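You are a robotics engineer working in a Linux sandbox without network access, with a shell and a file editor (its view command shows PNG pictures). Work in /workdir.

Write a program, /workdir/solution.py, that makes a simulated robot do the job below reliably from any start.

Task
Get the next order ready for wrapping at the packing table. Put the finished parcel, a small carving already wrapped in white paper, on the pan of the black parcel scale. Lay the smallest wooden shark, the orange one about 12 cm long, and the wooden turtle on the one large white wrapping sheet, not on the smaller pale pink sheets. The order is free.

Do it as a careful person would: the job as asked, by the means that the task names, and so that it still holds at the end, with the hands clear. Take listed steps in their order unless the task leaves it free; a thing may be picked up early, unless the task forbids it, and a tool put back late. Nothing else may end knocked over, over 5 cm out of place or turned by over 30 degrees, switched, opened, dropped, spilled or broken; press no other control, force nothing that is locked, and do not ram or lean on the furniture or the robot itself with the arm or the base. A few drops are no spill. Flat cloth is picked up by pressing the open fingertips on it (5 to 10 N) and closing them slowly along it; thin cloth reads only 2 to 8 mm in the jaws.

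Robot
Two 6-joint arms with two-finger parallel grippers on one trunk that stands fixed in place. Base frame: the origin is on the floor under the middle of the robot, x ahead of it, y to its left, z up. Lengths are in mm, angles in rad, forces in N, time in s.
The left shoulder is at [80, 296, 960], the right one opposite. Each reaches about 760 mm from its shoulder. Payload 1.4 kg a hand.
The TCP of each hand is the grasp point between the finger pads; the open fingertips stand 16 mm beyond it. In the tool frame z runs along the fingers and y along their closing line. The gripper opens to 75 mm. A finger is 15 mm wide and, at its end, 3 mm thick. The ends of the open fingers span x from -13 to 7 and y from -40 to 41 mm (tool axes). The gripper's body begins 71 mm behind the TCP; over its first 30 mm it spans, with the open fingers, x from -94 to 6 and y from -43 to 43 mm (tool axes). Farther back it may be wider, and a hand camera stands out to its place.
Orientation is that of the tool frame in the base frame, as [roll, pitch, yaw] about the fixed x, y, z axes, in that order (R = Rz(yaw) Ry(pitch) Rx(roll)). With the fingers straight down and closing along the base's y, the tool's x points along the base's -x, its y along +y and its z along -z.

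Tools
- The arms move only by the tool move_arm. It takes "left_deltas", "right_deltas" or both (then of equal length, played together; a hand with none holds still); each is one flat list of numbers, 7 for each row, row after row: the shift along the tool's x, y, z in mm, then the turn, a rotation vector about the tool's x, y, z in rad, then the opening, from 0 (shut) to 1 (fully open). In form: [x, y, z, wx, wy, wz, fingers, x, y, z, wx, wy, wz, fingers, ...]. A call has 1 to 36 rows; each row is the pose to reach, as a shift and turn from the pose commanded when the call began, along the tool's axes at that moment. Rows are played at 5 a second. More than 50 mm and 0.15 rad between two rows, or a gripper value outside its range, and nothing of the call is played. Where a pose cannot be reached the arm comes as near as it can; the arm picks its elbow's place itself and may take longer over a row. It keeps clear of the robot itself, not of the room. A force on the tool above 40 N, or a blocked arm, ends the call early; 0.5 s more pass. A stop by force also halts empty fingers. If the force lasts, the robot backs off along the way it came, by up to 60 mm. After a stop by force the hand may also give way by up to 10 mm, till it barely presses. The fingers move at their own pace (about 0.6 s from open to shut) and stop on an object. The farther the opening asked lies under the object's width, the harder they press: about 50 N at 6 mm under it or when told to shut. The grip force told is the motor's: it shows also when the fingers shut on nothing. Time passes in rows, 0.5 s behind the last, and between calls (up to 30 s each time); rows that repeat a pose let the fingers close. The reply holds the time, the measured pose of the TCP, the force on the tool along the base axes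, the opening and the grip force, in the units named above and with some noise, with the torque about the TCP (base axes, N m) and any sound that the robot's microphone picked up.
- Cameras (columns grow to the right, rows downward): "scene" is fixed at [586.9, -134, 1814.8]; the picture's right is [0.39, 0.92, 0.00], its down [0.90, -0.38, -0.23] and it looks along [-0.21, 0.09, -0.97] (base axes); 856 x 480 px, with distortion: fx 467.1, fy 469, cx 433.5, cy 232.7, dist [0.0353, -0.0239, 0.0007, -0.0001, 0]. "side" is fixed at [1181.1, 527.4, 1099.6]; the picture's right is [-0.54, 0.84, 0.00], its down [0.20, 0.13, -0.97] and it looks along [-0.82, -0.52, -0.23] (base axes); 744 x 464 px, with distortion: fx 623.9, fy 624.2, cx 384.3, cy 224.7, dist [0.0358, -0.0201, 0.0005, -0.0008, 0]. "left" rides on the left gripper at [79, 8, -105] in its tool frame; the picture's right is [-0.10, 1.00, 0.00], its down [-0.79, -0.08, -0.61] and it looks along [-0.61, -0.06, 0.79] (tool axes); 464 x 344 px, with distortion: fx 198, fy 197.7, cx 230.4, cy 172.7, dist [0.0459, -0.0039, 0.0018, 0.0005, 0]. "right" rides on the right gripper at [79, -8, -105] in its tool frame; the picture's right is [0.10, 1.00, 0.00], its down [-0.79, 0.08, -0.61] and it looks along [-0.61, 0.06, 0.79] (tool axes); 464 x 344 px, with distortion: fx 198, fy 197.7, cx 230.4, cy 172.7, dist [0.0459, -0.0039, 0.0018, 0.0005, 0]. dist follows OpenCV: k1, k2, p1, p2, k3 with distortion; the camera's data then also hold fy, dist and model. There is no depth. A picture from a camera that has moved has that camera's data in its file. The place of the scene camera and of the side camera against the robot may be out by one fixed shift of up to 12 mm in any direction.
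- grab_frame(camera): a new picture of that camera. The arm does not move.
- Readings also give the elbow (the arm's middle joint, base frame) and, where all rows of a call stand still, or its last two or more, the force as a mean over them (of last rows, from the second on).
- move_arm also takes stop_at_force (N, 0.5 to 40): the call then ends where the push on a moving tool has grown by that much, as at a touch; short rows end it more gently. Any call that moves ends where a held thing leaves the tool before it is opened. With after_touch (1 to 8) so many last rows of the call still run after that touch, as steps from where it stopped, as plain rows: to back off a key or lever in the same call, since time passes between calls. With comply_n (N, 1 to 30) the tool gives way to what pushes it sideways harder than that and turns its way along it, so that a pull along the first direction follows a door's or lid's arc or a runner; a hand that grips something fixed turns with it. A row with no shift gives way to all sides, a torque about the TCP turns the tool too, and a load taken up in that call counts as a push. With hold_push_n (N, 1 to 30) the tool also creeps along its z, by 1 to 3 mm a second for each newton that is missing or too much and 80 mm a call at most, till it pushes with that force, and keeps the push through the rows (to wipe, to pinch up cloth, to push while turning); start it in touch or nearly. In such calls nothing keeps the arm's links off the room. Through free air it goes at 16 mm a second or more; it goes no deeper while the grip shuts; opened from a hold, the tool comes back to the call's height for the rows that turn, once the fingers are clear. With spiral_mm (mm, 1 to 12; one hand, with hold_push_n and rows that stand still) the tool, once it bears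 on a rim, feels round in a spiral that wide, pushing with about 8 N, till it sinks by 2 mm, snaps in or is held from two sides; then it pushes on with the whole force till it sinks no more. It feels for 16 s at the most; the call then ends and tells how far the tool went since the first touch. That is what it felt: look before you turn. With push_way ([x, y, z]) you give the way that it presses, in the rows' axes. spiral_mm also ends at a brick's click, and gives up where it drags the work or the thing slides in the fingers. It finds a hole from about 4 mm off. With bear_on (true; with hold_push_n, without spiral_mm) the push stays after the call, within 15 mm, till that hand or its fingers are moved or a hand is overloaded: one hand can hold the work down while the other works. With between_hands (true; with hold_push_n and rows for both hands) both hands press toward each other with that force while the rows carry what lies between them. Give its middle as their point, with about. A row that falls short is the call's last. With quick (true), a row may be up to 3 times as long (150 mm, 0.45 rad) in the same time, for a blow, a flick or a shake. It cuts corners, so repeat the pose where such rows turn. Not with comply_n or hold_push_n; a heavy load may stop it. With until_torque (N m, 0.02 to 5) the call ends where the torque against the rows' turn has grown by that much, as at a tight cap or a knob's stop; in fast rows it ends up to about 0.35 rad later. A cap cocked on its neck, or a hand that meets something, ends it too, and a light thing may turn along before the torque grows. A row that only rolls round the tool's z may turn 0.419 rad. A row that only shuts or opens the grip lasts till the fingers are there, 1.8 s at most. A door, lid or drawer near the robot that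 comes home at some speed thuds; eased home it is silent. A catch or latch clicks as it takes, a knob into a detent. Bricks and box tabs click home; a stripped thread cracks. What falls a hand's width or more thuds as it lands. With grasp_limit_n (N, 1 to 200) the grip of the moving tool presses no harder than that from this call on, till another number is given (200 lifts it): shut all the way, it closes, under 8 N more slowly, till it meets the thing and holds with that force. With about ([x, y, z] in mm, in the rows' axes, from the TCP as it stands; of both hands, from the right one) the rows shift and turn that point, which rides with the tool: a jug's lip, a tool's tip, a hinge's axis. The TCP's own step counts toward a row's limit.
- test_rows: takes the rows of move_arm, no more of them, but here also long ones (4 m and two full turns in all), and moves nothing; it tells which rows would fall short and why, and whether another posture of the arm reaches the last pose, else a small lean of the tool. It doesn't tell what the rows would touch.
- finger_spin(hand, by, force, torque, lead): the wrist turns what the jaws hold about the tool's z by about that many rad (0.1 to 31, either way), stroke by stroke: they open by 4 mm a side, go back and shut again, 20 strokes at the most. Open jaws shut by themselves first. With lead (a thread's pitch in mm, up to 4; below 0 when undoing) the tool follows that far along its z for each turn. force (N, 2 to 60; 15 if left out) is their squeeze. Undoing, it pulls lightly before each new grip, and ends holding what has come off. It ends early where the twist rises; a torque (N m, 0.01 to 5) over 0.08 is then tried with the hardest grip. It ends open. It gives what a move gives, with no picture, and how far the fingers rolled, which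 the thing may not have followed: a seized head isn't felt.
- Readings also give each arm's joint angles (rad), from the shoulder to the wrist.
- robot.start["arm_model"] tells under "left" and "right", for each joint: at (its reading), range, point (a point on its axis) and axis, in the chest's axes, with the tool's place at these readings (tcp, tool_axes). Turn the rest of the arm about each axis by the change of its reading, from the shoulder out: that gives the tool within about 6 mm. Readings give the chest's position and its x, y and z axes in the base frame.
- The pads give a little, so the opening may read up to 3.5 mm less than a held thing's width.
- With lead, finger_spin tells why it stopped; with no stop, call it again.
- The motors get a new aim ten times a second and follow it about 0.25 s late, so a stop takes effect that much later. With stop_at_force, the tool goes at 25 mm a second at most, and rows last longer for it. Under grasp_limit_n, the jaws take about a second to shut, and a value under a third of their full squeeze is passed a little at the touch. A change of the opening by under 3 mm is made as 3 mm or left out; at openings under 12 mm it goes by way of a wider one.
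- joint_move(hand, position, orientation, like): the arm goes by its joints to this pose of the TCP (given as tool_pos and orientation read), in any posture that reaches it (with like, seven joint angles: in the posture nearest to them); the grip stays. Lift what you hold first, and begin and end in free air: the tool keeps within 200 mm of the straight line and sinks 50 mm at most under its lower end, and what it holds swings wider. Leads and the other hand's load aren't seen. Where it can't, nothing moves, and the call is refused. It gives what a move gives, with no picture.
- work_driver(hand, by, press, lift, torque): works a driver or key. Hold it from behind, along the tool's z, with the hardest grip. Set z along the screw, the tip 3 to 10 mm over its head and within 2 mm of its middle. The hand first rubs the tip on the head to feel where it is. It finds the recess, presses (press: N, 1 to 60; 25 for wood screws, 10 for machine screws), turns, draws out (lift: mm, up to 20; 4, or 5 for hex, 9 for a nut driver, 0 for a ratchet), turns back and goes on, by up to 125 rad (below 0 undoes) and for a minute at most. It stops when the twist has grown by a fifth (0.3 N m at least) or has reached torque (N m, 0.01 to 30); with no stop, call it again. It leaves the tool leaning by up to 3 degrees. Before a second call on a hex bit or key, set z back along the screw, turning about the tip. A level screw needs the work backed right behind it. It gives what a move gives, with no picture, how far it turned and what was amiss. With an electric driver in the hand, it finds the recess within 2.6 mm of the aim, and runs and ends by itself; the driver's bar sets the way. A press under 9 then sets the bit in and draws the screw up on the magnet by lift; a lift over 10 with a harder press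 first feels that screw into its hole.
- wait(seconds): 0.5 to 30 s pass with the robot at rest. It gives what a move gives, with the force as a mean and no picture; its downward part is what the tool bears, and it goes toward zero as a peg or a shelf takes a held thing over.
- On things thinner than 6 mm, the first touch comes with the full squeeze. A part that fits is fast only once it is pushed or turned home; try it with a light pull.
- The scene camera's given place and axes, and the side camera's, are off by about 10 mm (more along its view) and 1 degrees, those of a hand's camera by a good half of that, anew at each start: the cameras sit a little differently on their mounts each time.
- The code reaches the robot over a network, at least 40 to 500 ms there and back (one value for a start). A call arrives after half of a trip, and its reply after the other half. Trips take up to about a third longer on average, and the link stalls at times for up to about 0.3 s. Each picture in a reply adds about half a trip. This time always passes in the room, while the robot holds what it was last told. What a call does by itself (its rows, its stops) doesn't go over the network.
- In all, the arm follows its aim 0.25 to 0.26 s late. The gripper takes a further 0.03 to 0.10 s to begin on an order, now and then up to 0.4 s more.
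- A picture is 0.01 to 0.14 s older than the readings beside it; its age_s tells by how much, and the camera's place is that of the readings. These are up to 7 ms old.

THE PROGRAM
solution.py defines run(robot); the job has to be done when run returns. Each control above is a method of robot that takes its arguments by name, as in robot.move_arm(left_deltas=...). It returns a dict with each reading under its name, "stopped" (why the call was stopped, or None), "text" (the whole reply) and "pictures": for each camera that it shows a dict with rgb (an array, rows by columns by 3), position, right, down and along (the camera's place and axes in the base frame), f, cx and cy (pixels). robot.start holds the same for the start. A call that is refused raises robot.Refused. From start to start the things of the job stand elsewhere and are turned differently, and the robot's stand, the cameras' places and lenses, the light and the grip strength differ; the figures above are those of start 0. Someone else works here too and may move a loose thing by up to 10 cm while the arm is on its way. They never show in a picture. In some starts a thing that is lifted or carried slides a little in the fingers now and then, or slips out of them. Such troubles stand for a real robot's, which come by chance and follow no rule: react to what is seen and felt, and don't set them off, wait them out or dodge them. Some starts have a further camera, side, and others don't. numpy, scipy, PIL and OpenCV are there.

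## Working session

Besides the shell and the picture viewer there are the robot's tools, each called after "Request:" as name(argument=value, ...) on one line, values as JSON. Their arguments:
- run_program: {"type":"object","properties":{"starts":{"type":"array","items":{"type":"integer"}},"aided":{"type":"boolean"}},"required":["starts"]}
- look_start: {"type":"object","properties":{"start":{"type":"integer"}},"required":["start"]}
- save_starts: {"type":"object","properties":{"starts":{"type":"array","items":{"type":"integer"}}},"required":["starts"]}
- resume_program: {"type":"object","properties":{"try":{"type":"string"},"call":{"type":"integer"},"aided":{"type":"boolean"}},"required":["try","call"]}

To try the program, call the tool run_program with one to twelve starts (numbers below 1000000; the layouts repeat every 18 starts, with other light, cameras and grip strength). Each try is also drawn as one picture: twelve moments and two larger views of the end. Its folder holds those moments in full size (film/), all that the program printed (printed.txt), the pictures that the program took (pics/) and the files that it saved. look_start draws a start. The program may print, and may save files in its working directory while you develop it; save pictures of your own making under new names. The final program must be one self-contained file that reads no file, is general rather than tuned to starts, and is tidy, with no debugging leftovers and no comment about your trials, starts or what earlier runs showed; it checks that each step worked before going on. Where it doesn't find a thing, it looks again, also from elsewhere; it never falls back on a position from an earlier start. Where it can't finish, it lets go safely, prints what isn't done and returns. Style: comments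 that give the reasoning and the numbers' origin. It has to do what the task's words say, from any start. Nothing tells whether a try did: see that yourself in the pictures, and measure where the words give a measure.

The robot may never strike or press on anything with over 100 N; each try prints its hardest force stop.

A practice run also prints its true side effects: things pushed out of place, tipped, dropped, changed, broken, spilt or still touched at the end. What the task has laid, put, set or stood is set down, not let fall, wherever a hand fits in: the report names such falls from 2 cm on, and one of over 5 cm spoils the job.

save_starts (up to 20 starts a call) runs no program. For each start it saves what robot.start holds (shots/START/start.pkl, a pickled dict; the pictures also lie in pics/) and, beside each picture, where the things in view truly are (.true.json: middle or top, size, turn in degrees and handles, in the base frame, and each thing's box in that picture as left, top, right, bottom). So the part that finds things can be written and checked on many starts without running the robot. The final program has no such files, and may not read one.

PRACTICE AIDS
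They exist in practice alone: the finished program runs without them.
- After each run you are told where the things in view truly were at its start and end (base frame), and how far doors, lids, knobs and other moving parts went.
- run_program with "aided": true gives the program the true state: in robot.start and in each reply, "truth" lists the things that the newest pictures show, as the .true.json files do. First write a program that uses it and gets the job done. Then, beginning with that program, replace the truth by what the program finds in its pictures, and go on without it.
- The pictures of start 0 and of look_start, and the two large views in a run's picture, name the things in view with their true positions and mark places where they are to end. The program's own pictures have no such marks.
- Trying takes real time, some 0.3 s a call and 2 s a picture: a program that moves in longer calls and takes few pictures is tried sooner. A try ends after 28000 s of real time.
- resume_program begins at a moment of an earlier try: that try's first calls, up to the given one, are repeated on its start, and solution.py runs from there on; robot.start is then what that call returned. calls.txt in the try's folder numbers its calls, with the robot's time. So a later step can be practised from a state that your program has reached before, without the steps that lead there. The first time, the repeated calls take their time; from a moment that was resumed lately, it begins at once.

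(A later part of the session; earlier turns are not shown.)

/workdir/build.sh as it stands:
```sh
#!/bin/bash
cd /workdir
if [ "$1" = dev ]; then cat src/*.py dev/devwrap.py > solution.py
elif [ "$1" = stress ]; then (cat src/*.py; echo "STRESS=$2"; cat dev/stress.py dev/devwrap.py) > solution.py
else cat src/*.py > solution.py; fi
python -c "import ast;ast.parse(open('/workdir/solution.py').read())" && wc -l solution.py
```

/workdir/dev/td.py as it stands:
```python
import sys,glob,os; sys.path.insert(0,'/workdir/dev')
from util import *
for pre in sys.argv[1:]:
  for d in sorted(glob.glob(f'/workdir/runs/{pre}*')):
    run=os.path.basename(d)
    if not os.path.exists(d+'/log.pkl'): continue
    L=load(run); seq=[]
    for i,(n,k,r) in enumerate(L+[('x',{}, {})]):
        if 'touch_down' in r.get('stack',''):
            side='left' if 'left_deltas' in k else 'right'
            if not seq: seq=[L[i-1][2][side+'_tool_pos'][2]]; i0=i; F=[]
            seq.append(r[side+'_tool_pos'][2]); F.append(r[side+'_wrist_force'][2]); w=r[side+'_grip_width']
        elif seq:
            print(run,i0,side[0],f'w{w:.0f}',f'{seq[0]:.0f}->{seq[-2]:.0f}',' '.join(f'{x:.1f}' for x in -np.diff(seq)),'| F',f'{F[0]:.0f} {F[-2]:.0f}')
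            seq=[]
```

Request:
run_program(starts=[112,116,117,118], aided=true)

```text
start 112: the program ran to its end; ended at 360 s after 225 calls; force stops 0; side effects: none; picture: runs/018_start112/film.png
truly, at the start (base frame, mm): carving wrapped in paper middle [572.0, -299.0, 766.0], turned 174.0 degrees; parcel scale pan top [397.0, -300.0, 767.0], turned -90.0 degrees; wooden orange shark carving middle [390.0, 354.0, 768.0], turned -102.0 degrees; white wrapping sheet middle [515.0, 49.0, 750.0], its own corners [[364.0, 248.0, 750.0], [398.0, -174.0, 750.0], [635.0, -157.0, 750.0], [667.0, 270.0, 751.0]], 100% lying open; wooden turtle carving middle [392.0, 530.0, 762.0], turned 41.0 degrees; parcel scale tare button middle [293.0, -355.0, 764.0], slid to -0.0 (shut 0.0, open 2.0); parcel scale middle [380.0, -300.0, 757.0], turned -90.0 degrees; wooden pale shark carving middle [602.0, 352.0, 781.0], turned 18.0 degrees; wooden humpback whale carving middle [616.0, 329.0, 769.0], turned 19.0 degrees; wooden dark shark carving middle [625.0, 387.0, 764.0], turned 7.0 degrees; large sealed carton middle [606.0, -597.0, 885.0], turned -86.0 degrees
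truly, at the end (base frame, mm): carving wrapped in paper middle [395.0, -297.0, 782.0], turned 90.0 degrees; parcel scale pan top [397.0, -300.0, 767.0], turned -90.0 degrees; wooden orange shark carving middle [466.0, -3.0, 768.0], turned -103.0 degrees; white wrapping sheet middle [516.0, 49.0, 750.0], its own corners [[365.0, 248.0, 750.0], [398.0, -174.0, 750.0], [635.0, -158.0, 750.0], [668.0, 269.0, 751.0]], 100% lying open; wooden turtle carving middle [459.0, 147.0, 762.0], turned -4.0 degrees; parcel scale tare button middle [293.0, -355.0, 764.0], slid to -0.0 (shut 0.0, open 2.0); parcel scale middle [380.0, -300.0, 757.0], turned -90.0 degrees; large sealed carton middle [606.0, -597.0, 885.0], turned -86.0 degrees
truly, parts that move: parcel scale tare button slides from 0 (shut) to 2 (open) mm: -0 at the start, -0 to -0 on the way, -0 at the end; tall table carton front long flap turns from 0 (shut) to 110 (open) degrees: -0 at the start, -0 to -0 on the way, -0 at the end; tall table carton second short flap turns from 0 (shut) to 110 (open) degrees: -0 at the start, -0 to -0 on the way, -0 at the end; tall table carton first short flap turns from 0 (shut) to 110 (open) degrees: -0 at the start, -0 to -0 on the way, -0 at the end; tall table carton back long flap turns from 0 (shut) to 110 (open) degrees: -0 at the start, -0 to -0 on the way, -0 at the end; flat table carton second short flap turns from 0 (shut) to 110 (open) degrees: -0 at the start, -0 to -0 on the way, -0 at the end; flat table carton front long flap turns from 0 (shut) to 110 (open) degrees: -0 at the start, -0 to -0 on the way, -0 at the end
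parcel: TEST let go
shark: TEST let go
turtle: TEST shifted by [ 50. -30.]
turtle: it is no longer where it was
Done: the parcel is on the scale, the shark and the turtle are on the white sheet.

start 116: the program ran to its end; ended at 441 s after 251 calls; force stops 0; side effects: none; picture: runs/018_start116/film.png
truly, at the start (base frame, mm): carving wrapped in paper middle [705.0, -290.0, 766.0], turned -29.0 degrees; parcel scale pan top [447.0, -300.0, 767.0], turned -90.0 degrees; wooden orange shark carving middle [438.0, 333.0, 768.0], turned 62.0 degrees; white wrapping sheet middle [565.0, 49.0, 750.0], its own corners [[414.0, 248.0, 750.0], [448.0, -174.0, 750.0], [685.0, -157.0, 750.0], [717.0, 270.0, 751.0]], 100% lying open; wooden turtle carving middle [446.0, 502.0, 762.0], turned 80.0 degrees; parcel scale tare button middle [343.0, -355.0, 764.0], slid to -0.0 (shut 0.0, open 2.0); parcel scale middle [430.0, -300.0, 757.0], turned -90.0 degrees; large sealed carton middle [656.0, -597.0, 885.0], turned -86.0 degrees
truly, at the end (base frame, mm): carving wrapped in paper middle [452.0, -299.0, 783.0], turned -90.0 degrees; parcel scale pan top [447.0, -300.0, 767.0], turned -90.0 degrees; wooden orange shark carving middle [513.0, 13.0, 768.0], turned -59.0 degrees; white wrapping sheet middle [565.0, 48.0, 750.0], its own corners [[413.0, 247.0, 750.0], [448.0, -175.0, 750.0], [685.0, -158.0, 750.0], [716.0, 270.0, 751.0]], 100% lying open; wooden turtle carving middle [503.0, 126.0, 762.0], turned 76.0 degrees; parcel scale tare button middle [343.0, -355.0, 764.0], slid to -0.0 (shut 0.0, open 2.0); parcel scale middle [430.0, -300.0, 757.0], turned -90.0 degrees
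truly, parts that move: parcel scale tare button slides from 0 (shut) to 2 (open) mm: -0 at the start, -0 to -0 on the way, -0 at the end; tall table carton front long flap turns from 0 (shut) to 110 (open) degrees: -0 at the start, -0 to -0 on the way, -0 at the end; tall table carton back long flap turns from 0 (shut) to 110 (open) degrees: -0 at the start, -0 to -0 on the way, -0 at the end; flat table carton front long flap turns from 0 (shut) to 110 (open) degrees: -0 at the start, -0 to -0 on the way, -0 at the end; flat table carton back long flap turns from 0 (shut) to 110 (open) degrees: -0 at the start, -0 to -0 on the way, -0 at the end; tall table carton second short flap turns from 0 (shut) to 110 (open) degrees: -0 at the start, -0 to -0 on the way, -0 at the end
parcel: it is no longer where it was
shark: TEST let go
turtle: TEST shifted by [ 20. -50.]
parcel: TEST shifted by [ 27. -61.]
turtle: it slipped out of the fingers
Done: the parcel is on the scale, the shark and the turtle are on the white sheet.

start 117: the program ran to its end; ended at 348 s after 204 calls; force stops 0; side effects: none; picture: runs/018_start117/film.png
truly, at the start (base frame, mm): carving wrapped in paper middle [622.0, -343.0, 766.0], turned -42.0 degrees; parcel scale pan top [447.0, -300.0, 767.0], turned -90.0 degrees; wooden orange shark carving middle [451.0, 410.0, 768.0], turned 132.0 degrees; white wrapping sheet middle [565.0, 49.0, 750.0], its own corners [[414.0, 248.0, 750.0], [448.0, -174.0, 750.0], [685.0, -157.0, 750.0], [717.0, 270.0, 751.0]], 100% lying open; wooden turtle carving middle [589.0, 513.0, 762.0], turned 166.0 degrees; parcel scale tare button middle [343.0, -355.0, 764.0], slid to -0.0 (shut 0.0, open 2.0); parcel scale middle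 [430.0, -300.0, 757.0], turned -90.0 degrees; large sealed carton middle [656.0, -597.0, 885.0], turned -86.0 degrees
truly, at the end (base frame, mm): carving wrapped in paper middle [454.0, -297.0, 783.0], turned 0.0 degrees; parcel scale pan top [447.0, -300.0, 767.0], turned -90.0 degrees; wooden orange shark carving middle [495.0, 32.0, 768.0], turned 78.0 degrees; white wrapping sheet middle [565.0, 49.0, 750.0], its own corners [[414.0, 248.0, 750.0], [448.0, -174.0, 750.0], [685.0, -157.0, 750.0], [717.0, 270.0, 751.0]], 100% lying open; wooden turtle carving middle [555.0, 156.0, 762.0], turned 119.0 degrees; parcel scale tare button middle [343.0, -355.0, 764.0], slid to -0.0 (shut 0.0, open 2.0); parcel scale middle [430.0, -300.0, 757.0], turned -90.0 degrees
truly, parts that move: parcel scale tare button slides from 0 (shut) to 2 (open) mm: -0 at the start, -0 to -0 on the way, -0 at the end; tall table carton front long flap turns from 0 (shut) to 110 (open) degrees: -0 at the start, -0 to -0 on the way, -0 at the end; tall table carton second short flap turns from 0 (shut) to 110 (open) degrees: -0 at the start, -0 to -0 on the way, -0 at the end; tall table carton first short flap turns from 0 (shut) to 110 (open) degrees: -0 at the start, -0 to -0 on the way, -0 at the end; tall table carton back long flap turns from 0 (shut) to 110 (open) degrees: -0 at the start, -0 to -0 on the way, -0 at the end; flat table carton second short flap turns from 0 (shut) to 110 (open) degrees: -0 at the start, -0 to -0 on the way, -0 at the end; flat table carton front long flap turns from 0 (shut) to 110 (open) degrees: -0 at the start, -0 to -0 on the way, -0 at the end
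parcel: it slipped out of the fingers
shark: TEST let go
turtle: TEST let go
Done: the parcel is on the scale, the shark and the turtle are on the white sheet.

start 118: the program ran to its end; ended at 389 s after 239 calls; force stops 0; side effects: none; picture: runs/018_start118/film.png
truly, at the start (base frame, mm): carving wrapped in paper middle [579.0, -326.0, 766.0], turned -88.0 degrees; parcel scale pan top [397.0, -300.0, 767.0], turned -90.0 degrees; wooden orange shark carving middle [387.0, 372.0, 768.0], turned 10.0 degrees; white wrapping sheet middle [515.0, 49.0, 750.0], its own corners [[364.0, 248.0, 750.0], [398.0, -174.0, 750.0], [635.0, -157.0, 750.0], [667.0, 270.0, 751.0]], 100% lying open; wooden turtle carving middle [395.0, 468.0, 762.0], turned -80.0 degrees; parcel scale tare button middle [293.0, -355.0, 764.0], slid to -0.0 (shut 0.0, open 2.0); parcel scale middle [380.0, -300.0, 757.0], turned -90.0 degrees; wooden humpback whale carving middle [616.0, 329.0, 769.0], turned 19.0 degrees; wooden pale shark carving middle [602.0, 352.0, 781.0], turned 18.0 degrees; large sealed carton middle [606.0, -597.0, 885.0], turned -86.0 degrees; wooden dark shark carving middle [625.0, 387.0, 764.0], turned 7.0 degrees
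truly, at the end (base frame, mm): carving wrapped in paper middle [399.0, -299.0, 783.0], turned -179.0 degrees; parcel scale pan top [397.0, -300.0, 767.0], turned -90.0 degrees; wooden orange shark carving middle [477.0, -3.0, 768.0], turned -57.0 degrees; white wrapping sheet middle [515.0, 49.0, 750.0], its own corners [[364.0, 248.0, 750.0], [398.0, -174.0, 750.0], [635.0, -157.0, 750.0], [667.0, 270.0, 751.0]], 100% lying open; wooden turtle carving middle [453.0, 140.0, 762.0], turned 78.0 degrees; parcel scale tare button middle [293.0, -355.0, 764.0], slid to -0.0 (shut 0.0, open 2.0); parcel scale middle [380.0, -300.0, 757.0], turned -90.0 degrees; large sealed carton middle [606.0, -597.0, 885.0], turned -86.0 degrees
truly, parts that move: parcel scale tare button slides from 0 (shut) to 2 (open) mm: -0 at the start, -0 to -0 on the way, -0 at the end; tall table carton front long flap turns from 0 (shut) to 110 (open) degrees: -0 at the start, -0 to -0 on the way, -0 at the end; tall table carton second short flap turns from 0 (shut) to 110 (open) degrees: -0 at the start, -0 to -0 on the way, -0 at the end; tall table carton first short flap turns from 0 (shut) to 110 (open) degrees: -0 at the start, -0 to -0 on the way, -0 at the end; tall table carton back long flap turns from 0 (shut) to 110 (open) degrees: -0 at the start, -0 to -0 on the way, -0 at the end; flat table carton second short flap turns from 0 (shut) to 110 (open) degrees: -0 at the start, -0 to -0 on the way, -0 at the end; flat table carton front long flap turns from 0 (shut) to 110 (open) degrees: -0 at the start, -0 to -0 on the way, -0 at the end
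parcel: the grip is 0 mm wide, not about 50
shark: TEST let go
turtle: TEST shifted by [-50. -14.]
parcel: TEST let go
Done: the parcel is on the scale, the shark and the turtle are on the white sheet.
```

```bash
cd /workdir; python dev/td.py 018; python dev/track.py 018; ./build.sh
```

```text
018_start112 72 l w45 783->775 2.2 2.7 1.1 0.1 0.2 0.2 1.5 -1.1 | F 2 7
018_start112 110 r w50 820->791 1.4 1.5 0.3 1.3 2.9 2.8 2.6 3.0 3.3 3.8 2.1 2.4 0.4 1.2 0.4 -0.9 | F -0 7
018_start112 151 l w22 801->769 2.9 1.4 1.4 2.9 3.8 2.9 4.0 1.7 3.5 2.3 3.7 1.0 0.1 0.1 -0.5 | F 0 4
018_start112 207 l w45 800->776 2.7 0.5 2.2 4.0 3.1 3.3 3.4 2.1 2.9 0.1 -0.0 -0.2 | F 1 4
018_start116 63 l w45 789->766 6.1 2.2 3.5 2.7 2.6 3.7 1.2 0.1 0.6 -0.4 | F 2 5
018_start116 97 r w49 790->778 2.6 3.3 2.0 4.1 -0.0 0.4 -0.2 | F 2 3
018_start116 127 l w22 800->768 0.7 4.1 1.7 3.2 1.9 4.5 2.3 4.2 2.8 4.0 1.0 1.9 0.2 -0.3 | F 2 1
018_start116 189 r w50 819->793 -0.1 1.1 1.4 0.7 2.9 2.4 4.0 2.0 2.3 3.9 3.0 2.2 -0.0 0.3 -0.9 | F -1 4
018_start116 231 l w46 801->771 -0.0 2.0 3.5 3.1 3.5 2.1 3.0 3.4 3.7 2.6 2.5 0.1 0.1 -0.2 | F 1 3
018_start117 97 r w50 821->793 0.4 0.6 1.0 3.0 2.7 3.3 3.1 2.5 2.9 3.8 2.3 0.7 0.3 0.7 -1.3 | F -1 6
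018_start117 139 l w22 799->776 2.5 3.1 2.6 1.6 1.6 2.1 4.5 2.9 0.6 0.7 0.3 0.1 0.3 0.2 -1.1 | F 2 6
018_start117 183 l w45 798->770 3.0 0.4 2.0 2.7 3.3 2.4 3.6 3.4 1.8 2.3 1.8 0.2 0.2 -0.6 | F 1 5
018_start118 70 l w45 785->767 4.6 2.3 2.5 2.8 3.5 1.7 0.2 0.3 -0.8 | F 1 6
018_start118 130 l w22 801->774 1.4 3.4 1.7 2.6 1.5 3.6 3.1 3.8 2.3 2.9 0.2 0.3 -0.5 | F 0 5
018_start118 173 l w46 801->772 2.8 1.9 3.6 2.3 2.0 2.6 2.8 3.0 3.0 2.1 1.1 1.9 0.2 -0.5 | F 0 4
018_start118 216 r w50 819->788 1.4 1.5 2.0 0.6 1.3 1.4 3.2 3.0 3.3 2.9 2.6 3.3 3.0 0.3 0.7 0.9 -0.8 | F -1 5
018_start112 high {'parcel': 56, 'shark': 36, 'turtle': 36} pan miss [-2  3] sheet [1 0] scale [0 0] 
    #178 turtle moved [445, 498, 762, 25, 1]->[382, 511, 762, 5, 0]
018_start116 high {'parcel': 45, 'shark': 45, 'turtle': 36} pan miss [5 1] sheet [ 0 -1] scale [0 0] 
    #16 parcel moved [705, -290, 766, -29, 0]->[628, -260, 766, -29, 0]
018_start117 high {'parcel': 48, 'shark': 34, 'turtle': 39} pan miss [7 3] sheet [0 0] scale [0 0]
018_start118 high {'parcel': 48, 'shark': 36, 'turtle': 33} pan miss [2 1] sheet [0 0] scale [0 0] 
    #18 parcel moved [579, -326, 766, -88, 0]->[646, -345, 766, -85, 0]
1233 solution.py
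```

Request:
run_program(starts=[200,201,202,203,204,205,206,207,208])

```text
start 200: the program ran to its end; ended at 196 s after 130 calls; force stops 0; side effects: none; picture: runs/019_start200/film.png
truly, at the start (base frame, mm): carving wrapped in paper middle [610.0, -335.0, 766.0], turned 151.0 degrees; parcel scale pan top [397.0, -300.0, 767.0], turned -90.0 degrees; wooden orange shark carving middle [402.0, 343.0, 768.0], turned 119.0 degrees; white wrapping sheet middle [515.0, 49.0, 750.0], its own corners [[364.0, 248.0, 750.0], [398.0, -174.0, 750.0], [635.0, -157.0, 750.0], [667.0, 270.0, 751.0]], 100% lying open; wooden turtle carving middle [370.0, 485.0, 762.0], turned -169.0 degrees; parcel scale tare button middle [293.0, -355.0, 764.0], slid to -0.0 (shut 0.0, open 2.0); parcel scale middle [380.0, -300.0, 757.0], turned -90.0 degrees; wooden pale shark carving middle [602.0, 352.0, 781.0], turned 18.0 degrees; wooden humpback whale carving middle [616.0, 329.0, 769.0], turned 19.0 degrees; large sealed carton middle [606.0, -597.0, 885.0], turned -86.0 degrees; wooden dark shark carving middle [625.0, 387.0, 764.0], turned 7.0 degrees
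truly, at the end (base frame, mm): carving wrapped in paper middle [400.0, -300.0, 783.0], turned -179.0 degrees; parcel scale pan top [397.0, -300.0, 767.0], turned -90.0 degrees; wooden orange shark carving middle [464.0, -2.0, 768.0], turned 76.0 degrees; white wrapping sheet middle [515.0, 49.0, 750.0], its own corners [[364.0, 248.0, 750.0], [397.0, -174.0, 750.0], [634.0, -157.0, 750.0], [667.0, 270.0, 751.0]], 100% lying open; wooden turtle carving middle [465.0, 131.0, 762.0], turned 165.0 degrees; parcel scale tare button middle [293.0, -355.0, 764.0], slid to -0.0 (shut 0.0, open 2.0); parcel scale middle [380.0, -300.0, 757.0], turned -90.0 degrees; large sealed carton middle [606.0, -597.0, 885.0], turned -86.0 degrees
truly, parts that move: parcel scale tare button slides from 0 (shut) to 2 (open) mm: -0 at the start, -0 to -0 on the way, -0 at the end; tall table carton front long flap turns from 0 (shut) to 110 (open) degrees: -0 at the start, -0 to -0 on the way, -0 at the end; tall table carton second short flap turns from 0 (shut) to 110 (open) degrees: -0 at the start, -0 to -0 on the way, -0 at the end; tall table carton first short flap turns from 0 (shut) to 110 (open) degrees: -0 at the start, -0 to -0 on the way, -0 at the end; tall table carton back long flap turns from 0 (shut) to 110 (open) degrees: -0 at the start, -0 to -0 on the way, -0 at the end; flat table carton second short flap turns from 0 (shut) to 110 (open) degrees: -0 at the start, -0 to -0 on the way, -0 at the end; flat table carton front long flap turns from 0 (shut) to 110 (open) degrees: -0 at the start, -0 to -0 on the way, -0 at the end; deep floor carton second short flap turns from 0 (shut) to 112 (open) degrees: 112 at the start, 112 to 112 on the way, 112 at the end
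Done: the parcel is on the scale, the shark and the turtle are on the white sheet.

start 201: the program ran to its end; ended at 241 s after 139 calls; force stops 0; side effects: none; picture: runs/019_start201/film.png
truly, at the start (base frame, mm): carving wrapped in paper middle [635.0, -240.0, 766.0], turned 179.0 degrees; parcel scale pan top [447.0, -300.0, 767.0], turned -90.0 degrees; wooden orange shark carving middle [468.0, 316.0, 768.0], turned 167.0 degrees; white wrapping sheet middle [565.0, 49.0, 750.0], its own corners [[414.0, 248.0, 750.0], [448.0, -174.0, 750.0], [685.0, -157.0, 750.0], [717.0, 270.0, 751.0]], 100% lying open; wooden turtle carving middle [563.0, 519.0, 762.0], turned -128.0 degrees; parcel scale tare button middle [343.0, -355.0, 764.0], slid to -0.0 (shut 0.0, open 2.0); parcel scale middle [430.0, -300.0, 757.0], turned -90.0 degrees; wooden pale shark carving middle [652.0, 352.0, 781.0], turned 18.0 degrees; wooden humpback whale carving middle [666.0, 329.0, 769.0], turned 19.0 degrees; wooden dark shark carving middle [675.0, 387.0, 764.0], turned 7.0 degrees; large sealed carton middle [656.0, -597.0, 885.0], turned -86.0 degrees
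truly, at the end (base frame, mm): carving wrapped in paper middle [448.0, -296.0, 782.0], turned -179.0 degrees; parcel scale pan top [447.0, -300.0, 767.0], turned -90.0 degrees; wooden orange shark carving middle [516.0, -18.0, 768.0], turned 131.0 degrees; white wrapping sheet middle [560.0, 41.0, 750.0], its own corners [[415.0, 244.0, 750.0], [436.0, -179.0, 750.0], [674.0, -169.0, 750.0], [718.0, 257.0, 751.0]], 100% lying open; wooden turtle carving middle [516.0, 134.0, 762.0], turned 70.0 degrees; parcel scale tare button middle [343.0, -355.0, 764.0], slid to -0.0 (shut 0.0, open 2.0); parcel scale middle [430.0, -300.0, 757.0], turned -90.0 degrees
truly, parts that move: parcel scale tare button slides from 0 (shut) to 2 (open) mm: -0 at the start, -0 to -0 on the way, -0 at the end; tall table carton front long flap turns from 0 (shut) to 110 (open) degrees: -0 at the start, -0 to -0 on the way, -0 at the end; tall table carton first short flap turns from 0 (shut) to 110 (open) degrees: -0 at the start, -0 to -0 on the way, -0 at the end; tall table carton back long flap turns from 0 (shut) to 110 (open) degrees: -0 at the start, -0 to -0 on the way, -0 at the end; flat table carton front long flap turns from 0 (shut) to 110 (open) degrees: -0 at the start, -0 to -0 on the way, -0 at the end; flat table carton second short flap turns from 0 (shut) to 110 (open) degrees: -0 at the start, -0 to -0 on the way, -0 at the end; deep floor carton second short flap turns from 0 (shut) to 112 (open) degrees: 112 at the start, 112 to 112 on the way, 112 at the end
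Done: the parcel is on the scale, the shark and the turtle are on the white sheet.

start 202: the program ran to its end; ended at 233 s after 133 calls; force stops 0; side effects: none; picture: runs/019_start202/film.png
truly, at the start (base frame, mm): carving wrapped in paper middle [572.0, -299.0, 766.0], turned 174.0 degrees; parcel scale pan top [397.0, -300.0, 767.0], turned -90.0 degrees; wooden orange shark carving middle [390.0, 354.0, 768.0], turned -102.0 degrees; white wrapping sheet middle [515.0, 49.0, 750.0], its own corners [[364.0, 248.0, 750.0], [398.0, -174.0, 750.0], [635.0, -157.0, 750.0], [667.0, 270.0, 751.0]], 100% lying open; wooden turtle carving middle [392.0, 530.0, 762.0], turned 41.0 degrees; parcel scale tare button middle [293.0, -355.0, 764.0], slid to -0.0 (shut 0.0, open 2.0); parcel scale middle [380.0, -300.0, 757.0], turned -90.0 degrees; wooden humpback whale carving middle [616.0, 329.0, 769.0], turned 19.0 degrees; wooden pale shark carving middle [602.0, 352.0, 781.0], turned 18.0 degrees; large sealed carton middle [606.0, -597.0, 885.0], turned -86.0 degrees; wooden dark shark carving middle [625.0, 387.0, 764.0], turned 7.0 degrees
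truly, at the end (base frame, mm): carving wrapped in paper middle [402.0, -295.0, 783.0], turned 89.0 degrees; parcel scale pan top [397.0, -300.0, 767.0], turned -90.0 degrees; wooden orange shark carving middle [466.0, 8.0, 768.0], turned -104.0 degrees; white wrapping sheet middle [515.0, 49.0, 750.0], its own corners [[364.0, 248.0, 750.0], [397.0, -174.0, 750.0], [634.0, -157.0, 750.0], [667.0, 270.0, 751.0]], 100% lying open; wooden turtle carving middle [465.0, 148.0, 762.0], turned -30.0 degrees; parcel scale tare button middle [293.0, -355.0, 764.0], slid to -0.0 (shut 0.0, open 2.0); parcel scale middle [380.0, -300.0, 757.0], turned -90.0 degrees; large sealed carton middle [606.0, -597.0, 885.0], turned -86.0 degrees
truly, parts that move: parcel scale tare button slides from 0 (shut) to 2 (open) mm: -0 at the start, -0 to -0 on the way, -0 at the end; tall table carton front long flap turns from 0 (shut) to 110 (open) degrees: -0 at the start, -0 to -0 on the way, -0 at the end; tall table carton second short flap turns from 0 (shut) to 110 (open) degrees: -0 at the start, -0 to -0 on the way, -0 at the end; tall table carton first short flap turns from 0 (shut) to 110 (open) degrees: -0 at the start, -0 to -0 on the way, -0 at the end; tall table carton back long flap turns from 0 (shut) to 110 (open) degrees: -0 at the start, -0 to -0 on the way, -0 at the end; flat table carton second short flap turns from 0 (shut) to 110 (open) degrees: -0 at the start, -0 to -0 on the way, -0 at the end; flat table carton front long flap turns from 0 (shut) to 110 (open) degrees: -0 at the start, -0 to -0 on the way, -0 at the end
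Done: the parcel is on the scale, the shark and the turtle are on the white sheet.

start 203: the program ran to its end; ended at 228 s after 146 calls; force stops 0; side effects: none; picture: runs/019_start203/film.png
truly, at the start (base frame, mm): carving wrapped in paper middle [662.0, -203.0, 766.0], turned -32.0 degrees; parcel scale pan top [447.0, -250.0, 767.0], turned -90.0 degrees; wooden orange shark carving middle [412.0, 379.0, 768.0], turned -110.0 degrees; white wrapping sheet middle [565.0, 99.0, 750.0], its own corners [[414.0, 298.0, 750.0], [448.0, -124.0, 750.0], [685.0, -107.0, 750.0], [717.0, 320.0, 751.0]], 100% lying open; wooden turtle carving middle [410.0, 525.0, 762.0], turned -90.0 degrees; parcel scale tare button middle [343.0, -305.0, 764.0], slid to -0.0 (shut 0.0, open 2.0); parcel scale middle [430.0, -250.0, 757.0], turned -90.0 degrees; large sealed carton middle [656.0, -547.0, 885.0], turned -86.0 degrees
truly, at the end (base frame, mm): carving wrapped in paper middle [453.0, -254.0, 783.0], turned 0.0 degrees; parcel scale pan top [447.0, -250.0, 767.0], turned -90.0 degrees; wooden orange shark carving middle [547.0, -32.0, 768.0], turned 163.0 degrees; white wrapping sheet middle [563.0, 92.0, 750.0], its own corners [[415.0, 293.0, 750.0], [442.0, -130.0, 750.0], [679.0, -116.0, 750.0], [718.0, 310.0, 751.0]], 100% lying open; wooden turtle carving middle [524.0, 170.0, 762.0], turned 57.0 degrees; parcel scale tare button middle [343.0, -305.0, 764.0], slid to -0.0 (shut 0.0, open 2.0); parcel scale middle [430.0, -250.0, 757.0], turned -90.0 degrees; large sealed carton middle [656.0, -547.0, 885.0], turned -86.0 degrees
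truly, parts that move: parcel scale tare button slides from 0 (shut) to 2 (open) mm: -0 at the start, -0 to -0 on the way, -0 at the end; tall table carton front long flap turns from 0 (shut) to 110 (open) degrees: -0 at the start, -0 to -0 on the way, -0 at the end; tall table carton second short flap turns from 0 (shut) to 110 (open) degrees: -0 at the start, -0 to -0 on the way, -0 at the end; tall table carton first short flap turns from 0 (shut) to 110 (open) degrees: -0 at the start, -0 to -0 on the way, -0 at the end; flat table carton front long flap turns from 0 (shut) to 110 (open) degrees: -0 at the start, -0 to -0 on the way, -0 at the end; tall table carton back long flap turns from 0 (shut) to 110 (open) degrees: -0 at the start, -0 to -0 on the way, -0 at the end; flat table carton second short flap turns from 0 (shut) to 110 (open) degrees: -0 at the start, -0 to -0 on the way, -0 at the end
Done: the parcel is on the scale, the shark and the turtle are on the white sheet.

start 204: the program ran to its end; ended at 221 s after 132 calls; force stops 0; side effects: none; picture: runs/019_start204/film.png
truly, at the start (base frame, mm): carving wrapped in paper middle [591.0, -298.0, 766.0], turned 176.0 degrees; parcel scale pan top [397.0, -300.0, 767.0], turned -90.0 degrees; wooden orange shark carving middle [416.0, 316.0, 768.0], turned -177.0 degrees; white wrapping sheet middle [515.0, 49.0, 750.0], its own corners [[364.0, 248.0, 750.0], [398.0, -174.0, 750.0], [635.0, -157.0, 750.0], [667.0, 270.0, 751.0]], 100% lying open; wooden turtle carving middle [380.0, 442.0, 762.0], turned -6.0 degrees; parcel scale tare button middle [293.0, -355.0, 764.0], slid to -0.0 (shut 0.0, open 2.0); parcel scale middle [380.0, -300.0, 757.0], turned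 -90.0 degrees; wooden humpback whale carving middle [616.0, 329.0, 769.0], turned 19.0 degrees; wooden pale shark carving middle [602.0, 352.0, 781.0], turned 18.0 degrees; large sealed carton middle [606.0, -597.0, 885.0], turned -86.0 degrees; wooden dark shark carving middle [625.0, 387.0, 764.0], turned 7.0 degrees
truly, at the end (base frame, mm): carving wrapped in paper middle [398.0, -302.0, 782.0], turned -180.0 degrees; parcel scale pan top [397.0, -300.0, 767.0], turned -90.0 degrees; wooden orange shark carving middle [472.0, 4.0, 768.0], turned -107.0 degrees; white wrapping sheet middle [507.0, 50.0, 750.0], its own corners [[361.0, 252.0, 750.0], [384.0, -170.0, 750.0], [621.0, -160.0, 750.0], [665.0, 266.0, 751.0]], 100% lying open; wooden turtle carving middle [467.0, 142.0, 762.0], turned 30.0 degrees; parcel scale tare button middle [293.0, -355.0, 764.0], slid to -0.0 (shut 0.0, open 2.0); parcel scale middle [380.0, -300.0, 757.0], turned -90.0 degrees; large sealed carton middle [606.0, -597.0, 885.0], turned -86.0 degrees
truly, parts that move: parcel scale tare button slides from 0 (shut) to 2 (open) mm: -0 at the start, -0 to -0 on the way, -0 at the end; tall table carton front long flap turns from 0 (shut) to 110 (open) degrees: -0 at the start, -0 to -0 on the way, -0 at the end; tall table carton second short flap turns from 0 (shut) to 110 (open) degrees: -0 at the start, -0 to -0 on the way, -0 at the end; tall table carton first short flap turns from 0 (shut) to 110 (open) degrees: -0 at the start, -0 to -0 on the way, -0 at the end; tall table carton back long flap turns from 0 (shut) to 110 (open) degrees: -0 at the start, -0 to -0 on the way, -0 at the end; flat table carton second short flap turns from 0 (shut) to 110 (open) degrees: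 -0 at the start, -0 to -0 on the way, -0 at the end; flat table carton front long flap turns from 0 (shut) to 110 (open) degrees: -0 at the start, -0 to -0 on the way, -0 at the end
Done: the parcel is on the scale, the shark and the turtle are on the white sheet.

start 205: the program ran to its end; ended at 279 s after 147 calls; force stops 0; side effects: none; picture: runs/019_start205/film.png
truly, at the start (base frame, mm): carving wrapped in paper middle [620.0, -237.0, 766.0], turned 130.0 degrees; parcel scale pan top [447.0, -300.0, 767.0], turned -90.0 degrees; wooden orange shark carving middle [434.0, 315.0, 768.0], turned -151.0 degrees; white wrapping sheet middle [565.0, 49.0, 750.0], its own corners [[414.0, 248.0, 750.0], [448.0, -174.0, 750.0], [685.0, -157.0, 750.0], [717.0, 270.0, 751.0]], 100% lying open; wooden turtle carving middle [557.0, 518.0, 762.0], turned 42.0 degrees; parcel scale tare button middle [343.0, -355.0, 764.0], slid to -0.0 (shut 0.0, open 2.0); parcel scale middle [430.0, -300.0, 757.0], turned -90.0 degrees; large sealed carton middle [656.0, -597.0, 885.0], turned -86.0 degrees
truly, at the end (base frame, mm): carving wrapped in paper middle [445.0, -305.0, 782.0], turned 178.0 degrees; parcel scale pan top [447.0, -300.0, 767.0], turned -90.0 degrees; wooden orange shark carving middle [513.0, -60.0, 768.0], turned 135.0 degrees; white wrapping sheet middle [560.0, 43.0, 750.0], its own corners [[411.0, 244.0, 750.0], [439.0, -178.0, 750.0], [676.0, -165.0, 750.0], [714.0, 262.0, 751.0]], 100% lying open; wooden turtle carving middle [510.0, 129.0, 762.0], turned 79.0 degrees; parcel scale tare button middle [343.0, -355.0, 764.0], slid to -0.0 (shut 0.0, open 2.0); parcel scale middle [430.0, -300.0, 757.0],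 turned -90.0 degrees
truly, parts that move: parcel scale tare button slides from 0 (shut) to 2 (open) mm: -0 at the start, -0 to -0 on the way, -0 at the end; tall table carton front long flap turns from 0 (shut) to 110 (open) degrees: -0 at the start, -0 to -0 on the way, -0 at the end; tall table carton second short flap turns from 0 (shut) to 110 (open) degrees: -0 at the start, -0 to -0 on the way, -0 at the end; tall table carton first short flap turns from 0 (shut) to 110 (open) degrees: -0 at the start, -0 to -0 on the way, -0 at the end; flat table carton front long flap turns from 0 (shut) to 110 (open) degrees: -0 at the start, -0 to -0 on the way, -0 at the end; tall table carton back long flap turns from 0 (shut) to 110 (open) degrees: -0 at the start, -0 to -0 on the way, -0 at the end
turtle: it is no longer where it was
Done: the parcel is on the scale, the shark and the turtle are on the white sheet.

start 206: the program ran to its end; ended at 220 s after 136 calls; force stops 0; side effects: none; picture: runs/019_start206/film.png
truly, at the start (base frame, mm): carving wrapped in paper middle [705.0, -290.0, 766.0], turned -29.0 degrees; parcel scale pan top [447.0, -300.0, 767.0], turned -90.0 degrees; wooden orange shark carving middle [438.0, 333.0, 768.0], turned 62.0 degrees; white wrapping sheet middle [565.0, 49.0, 750.0], its own corners [[414.0, 248.0, 750.0], [448.0, -174.0, 750.0], [685.0, -157.0, 750.0], [717.0, 270.0, 751.0]], 100% lying open; wooden turtle carving middle [446.0, 502.0, 762.0], turned 80.0 degrees; parcel scale tare button middle [343.0, -355.0, 764.0], slid to -0.0 (shut 0.0, open 2.0); parcel scale middle [430.0, -300.0, 757.0], turned -90.0 degrees; large sealed carton middle [656.0, -597.0, 885.0], turned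 -86.0 degrees; wooden pale shark carving middle [652.0, 352.0, 781.0], turned 18.0 degrees; wooden humpback whale carving middle [666.0, 329.0, 769.0], turned 19.0 degrees
truly, at the end (base frame, mm): carving wrapped in paper middle [447.0, -300.0, 782.0], turned 0.0 degrees; parcel scale pan top [447.0, -300.0, 767.0], turned -90.0 degrees; wooden orange shark carving middle [523.0, -9.0, 768.0], turned -43.0 degrees; white wrapping sheet middle [567.0, 54.0, 750.0], its own corners [[413.0, 251.0, 750.0], [453.0, -171.0, 750.0], [690.0, -150.0, 750.0], [716.0, 277.0, 751.0]], 100% lying open; wooden turtle carving middle [508.0, 146.0, 762.0], turned 77.0 degrees; parcel scale tare button middle [343.0, -355.0, 764.0], slid to -0.0 (shut 0.0, open 2.0); parcel scale middle [430.0, -300.0, 757.0], turned -90.0 degrees
truly, parts that move: parcel scale tare button slides from 0 (shut) to 2 (open) mm: -0 at the start, -0 to -0 on the way, -0 at the end; tall table carton front long flap turns from 0 (shut) to 110 (open) degrees: -0 at the start, -0 to -0 on the way, -0 at the end; tall table carton second short flap turns from 0 (shut) to 110 (open) degrees: -0 at the start, -0 to -0 on the way, -0 at the end; tall table carton first short flap turns from 0 (shut) to 110 (open) degrees: -0 at the start, -0 to -0 on the way, -0 at the end; tall table carton back long flap turns from 0 (shut) to 110 (open) degrees: -0 at the start, -0 to -0 on the way, -0 at the end; flat table carton front long flap turns from 0 (shut) to 110 (open) degrees: -0 at the start, -0 to -0 on the way, -0 at the end; flat table carton second short flap turns from 0 (shut) to 110 (open) degrees: -0 at the start, -0 to -0 on the way, -0 at the end
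Done: the parcel is on the scale, the shark and the turtle are on the white sheet.

start 207: the program ran to its end; ended at 221 s after 132 calls; force stops 0; side effects: none; picture: runs/019_start207/film.png
truly, at the start (base frame, mm): carving wrapped in paper middle [622.0, -343.0, 766.0], turned -42.0 degrees; parcel scale pan top [447.0, -300.0, 767.0], turned -90.0 degrees; wooden orange shark carving middle [451.0, 410.0, 768.0], turned 132.0 degrees; white wrapping sheet middle [565.0, 49.0, 750.0], its own corners [[414.0, 248.0, 750.0], [448.0, -174.0, 750.0], [685.0, -157.0, 750.0], [717.0, 270.0, 751.0]], 100% lying open; wooden turtle carving middle [589.0, 513.0, 762.0], turned 166.0 degrees; parcel scale tare button middle [343.0, -355.0, 764.0], slid to -0.0 (shut 0.0, open 2.0); parcel scale middle [430.0, -300.0, 757.0], turned -90.0 degrees; large sealed carton middle [656.0, -597.0, 885.0], turned -86.0 degrees
truly, at the end (base frame, mm): carving wrapped in paper middle [452.0, -297.0, 783.0], turned -1.0 degrees; parcel scale pan top [447.0, -300.0, 767.0], turned -90.0 degrees; wooden orange shark carving middle [517.0, -35.0, 768.0], turned 138.0 degrees; white wrapping sheet middle [565.0, 49.0, 750.0], its own corners [[415.0, 249.0, 750.0], [446.0, -174.0, 750.0], [684.0, -158.0, 750.0], [718.0, 269.0, 751.0]], 100% lying open; wooden turtle carving middle [520.0, 108.0, 762.0], turned 77.0 degrees; parcel scale tare button middle [343.0, -355.0, 764.0], slid to -0.0 (shut 0.0, open 2.0); parcel scale middle [430.0, -300.0, 757.0], turned -90.0 degrees
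truly, parts that move: parcel scale tare button slides from 0 (shut) to 2 (open) mm: -0 at the start, -0 to -0 on the way, -0 at the end; tall table carton front long flap turns from 0 (shut) to 110 (open) degrees: -0 at the start, -0 to -0 on the way, -0 at the end; tall table carton second short flap turns from 0 (shut) to 110 (open) degrees: -0 at the start, -0 to -0 on the way, -0 at the end; tall table carton first short flap turns from 0 (shut) to 110 (open) degrees: -0 at the start, -0 to -0 on the way, -0 at the end; tall table carton back long flap turns from 0 (shut) to 110 (open) degrees: -0 at the start, -0 to -0 on the way, -0 at the end; flat table carton second short flap turns from 0 (shut) to 110 (open) degrees: -0 at the start, -0 to -0 on the way, -0 at the end; flat table carton front long flap turns from 0 (shut) to 110 (open) degrees: -0 at the start, -0 to -0 on the way, -0 at the end
Done: the parcel is on the scale, the shark and the turtle are on the white sheet.

start 208: the program ran to its end; ended at 328 s after 218 calls; force stops 0; side effects: none; picture: runs/019_start208/film.png
truly, at the start (base frame, mm): carving wrapped in paper middle [579.0, -326.0, 766.0], turned -88.0 degrees; parcel scale pan top [397.0, -300.0, 767.0], turned -90.0 degrees; wooden orange shark carving middle [388.0, 372.0, 768.0], turned 10.0 degrees; white wrapping sheet middle [515.0, 49.0, 750.0], its own corners [[364.0, 248.0, 750.0], [398.0, -174.0, 750.0], [635.0, -157.0, 750.0], [667.0, 270.0, 751.0]], 100% lying open; wooden turtle carving middle [395.0, 468.0, 762.0], turned -80.0 degrees; parcel scale tare button middle [293.0, -355.0, 764.0], slid to -0.0 (shut 0.0, open 2.0); parcel scale middle [380.0, -300.0, 757.0], turned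 -90.0 degrees; wooden humpback whale carving middle [616.0, 329.0, 769.0], turned 19.0 degrees; wooden pale shark carving middle [602.0, 352.0, 781.0], turned 18.0 degrees; large sealed carton middle [606.0, -597.0, 885.0], turned -86.0 degrees; wooden dark shark carving middle [625.0, 387.0, 764.0], turned 7.0 degrees
truly, at the end (base frame, mm): carving wrapped in paper middle [397.0, -297.0, 782.0], turned 1.0 degrees; parcel scale pan top [397.0, -300.0, 767.0], turned -90.0 degrees; wooden orange shark carving middle [461.0, -13.0, 768.0], turned -69.0 degrees; white wrapping sheet middle [513.0, 52.0, 750.0], its own corners [[356.0, 246.0, 750.0], [402.0, -175.0, 750.0], [639.0, -151.0, 750.0], [658.0, 277.0, 751.0]], 100% lying open; wooden turtle carving middle [462.0, 126.0, 762.0], turned 2.0 degrees; parcel scale tare button middle [293.0, -355.0, 764.0], slid to -0.0 (shut 0.0, open 2.0); parcel scale middle [380.0, -300.0, 757.0], turned -90.0 degrees; large sealed carton middle [606.0, -597.0, 885.0], turned -86.0 degrees
truly, parts that move: parcel scale tare button slides from 0 (shut) to 2 (open) mm: -0 at the start, -0 to -0 on the way, -0 at the end; tall table carton front long flap turns from 0 (shut) to 110 (open) degrees: -0 at the start, -0 to -0 on the way, -0 at the end; tall table carton second short flap turns from 0 (shut) to 110 (open) degrees: -0 at the start, -0 to -0 on the way, -0 at the end; tall table carton first short flap turns from 0 (shut) to 110 (open) degrees: -0 at the start, -0 to -0 on the way, -0 at the end; tall table carton back long flap turns from 0 (shut) to 110 (open) degrees: -0 at the start, -0 to -0 on the way, -0 at the end; flat table carton second short flap turns from 0 (shut) to 110 (open) degrees: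 -0 at the start, -0 to -0 on the way, -0 at the end; flat table carton front long flap turns from 0 (shut) to 110 (open) degrees: -0 at the start, -0 to -0 on the way, -0 at the end
parcel: it slipped out of the fingers
turtle: it slipped out of the fingers
turtle: it slipped out of the fingers
Done: the parcel is on the scale, the shark and the turtle are on the white sheet.
```

View /workdir/runs/019_start208/film.png

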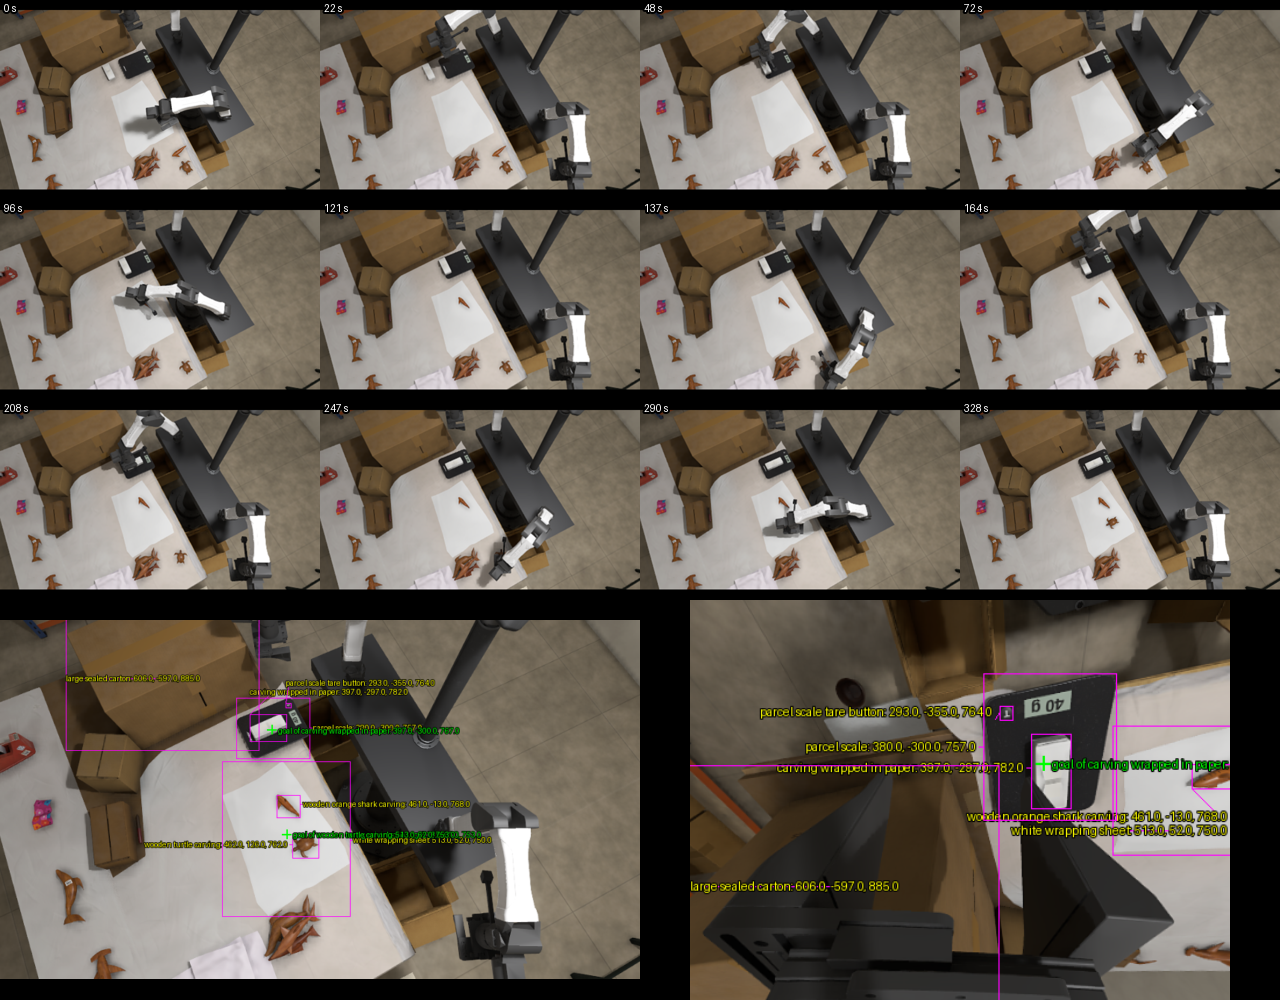

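```bash
cd /workdir; ls runs/019_start201; sed -n 60,139p runs/019_start201/calls.txt | cut -c1-200; python dev/track.py 016 | grep high; python dev/track.py 015 | grep high
```

```text
calls.txt
film
film.png
pics
printed.txt
solution.py
60 108.0 s move_arm
61 109.3 s move_arm
62 110.8 s move_arm
63 112.2 s move_arm
64 113.5 s move_arm
65 113.9 s grab_frame
66 117.8 s move_arm
67 120.0 s move_arm
68 121.3 s move_arm
69 123.2 s move_arm
70 124.9 s move_arm
71 126.6 s move_arm
72 128.5 s move_arm
73 130.2 s move_arm
74 131.8 s move_arm
75 133.1 s move_arm
76 134.3 s move_arm
77 135.5 s move_arm
78 136.8 s move_arm
79 138.1 s move_arm
80 139.3 s move_arm
81 140.6 s move_arm
82 141.8 s move_arm
83 143.1 s move_arm
84 144.3 s move_arm
85 145.5 s move_arm
86 146.8 s move_arm
87 148.1 s move_arm
88 149.3 s move_arm
89 151.0 s move_arm
90 152.9 s move_arm
91 154.5 s move_arm
92 155.8 s move_arm
93 159.1 s move_arm
94 162.4 s move_arm
95 165.4 s move_arm
96 165.8 s grab_frame
97 175.1 s move_arm
98 177.4 s move_arm
99 177.7 s grab_frame
100 179.7 s move_arm
101 180.0 s grab_frame
102 182.4 s move_arm
103 182.8 s grab_frame
104 184.6 s move_arm
105 185.9 s move_arm
106 186.2 s grab_frame
107 189.6 s move_arm
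108 191.8 s move_arm
109 193.2 s move_arm
110 195.0 s move_arm
111 196.9 s move_arm
112 198.8 s move_arm
113 200.7 s move_arm
114 202.3 s move_arm
115 203.9 s move_arm
116 205.6 s move_arm
117 206.8 s move_arm
118 208.1 s move_arm
119 209.3 s move_arm
120 210.6 s move_arm
121 211.8 s move_arm
122 213.0 s move_arm
123 214.3 s move_arm
124 215.5 s move_arm
125 216.8 s move_arm
126 218.0 s move_arm
127 219.3 s move_arm
128 220.6 s move_arm
129 221.9 s move_arm
130 223.1 s move_arm
131 224.8 s move_arm
132 226.7 s move_arm
133 228.3 s move_arm
134 229.4 s move_arm
135 232.3 s move_arm
136 234.8 s move_arm
137 237.4 s move_arm
138 240.0 s move_arm
139 240.3 s grab_frame
016_start26 high {'parcel': 43, 'shark': 38, 'turtle': 41} pan miss [3 4] sheet [0 0] scale [0 0]
016_start103 high {'parcel': 49, 'shark': 38, 'turtle': 26} pan miss [0 7] sheet [0 0] scale [0 0] 
016_start104 high {'parcel': 50, 'shark': 35, 'turtle': 35} pan miss [1 0] sheet [0 0] scale [-1  0]
016_start105 high {'parcel': 48, 'shark': 36, 'turtle': 34} pan miss [ 5 -3] sheet [0 0] scale [0 0] 
016_start106 high {'parcel': 48, 'shark': 36, 'turtle': 36} pan miss [-3  0] sheet [0 0] scale [0 0] 
016_start107 high {'parcel': 48, 'shark': 31, 'turtle': 37} pan miss [ 0 -1] sheet [0 0] scale [0 0]
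016_start108 high {'parcel': 58, 'shark': 37, 'turtle': 37} pan miss [-2  5] sheet [-6  5] scale [0 0] 
016_start109 high {'parcel': 49, 'shark': 38, 'turtle': 36} pan miss [2 5] sheet [0 0] scale [0 0]
015_start25 high {'parcel': 51, 'shark': 37, 'turtle': 39} pan miss [-3 -5] sheet [ -3 -11] scale [0 0]
015_start26 high {'parcel': 44, 'shark': 37, 'turtle': 38} pan miss [4 4] sheet [8 4] scale [0 0]
015_start30 high {'parcel': 50, 'shark': 31, 'turtle': 34} pan miss [-3  1] sheet [0 0] scale [0 0]
015_start38 high {'parcel': 51, 'shark': 33, 'turtle': 36} pan miss [-1 -2] sheet [-1  1] scale [0 0] 
015_start100 high {'parcel': 50, 'shark': 33, 'turtle': 35} pan miss [0 2] sheet [0 0] scale [0 0]
015_start101 high {'parcel': 51, 'shark': 37, 'turtle': 39} pan miss [-2  1] sheet [0 0] scale [0 0]
015_start102 high {'parcel': 49, 'shark': 36, 'turtle': 37} pan miss [-3 -1] sheet [0 0] scale [0 0] 
015_start103 high {'parcel': 49, 'shark': 38, 'turtle': 37} pan miss [-64  16] sheet [ 2 -5] scale [0 0] 
```

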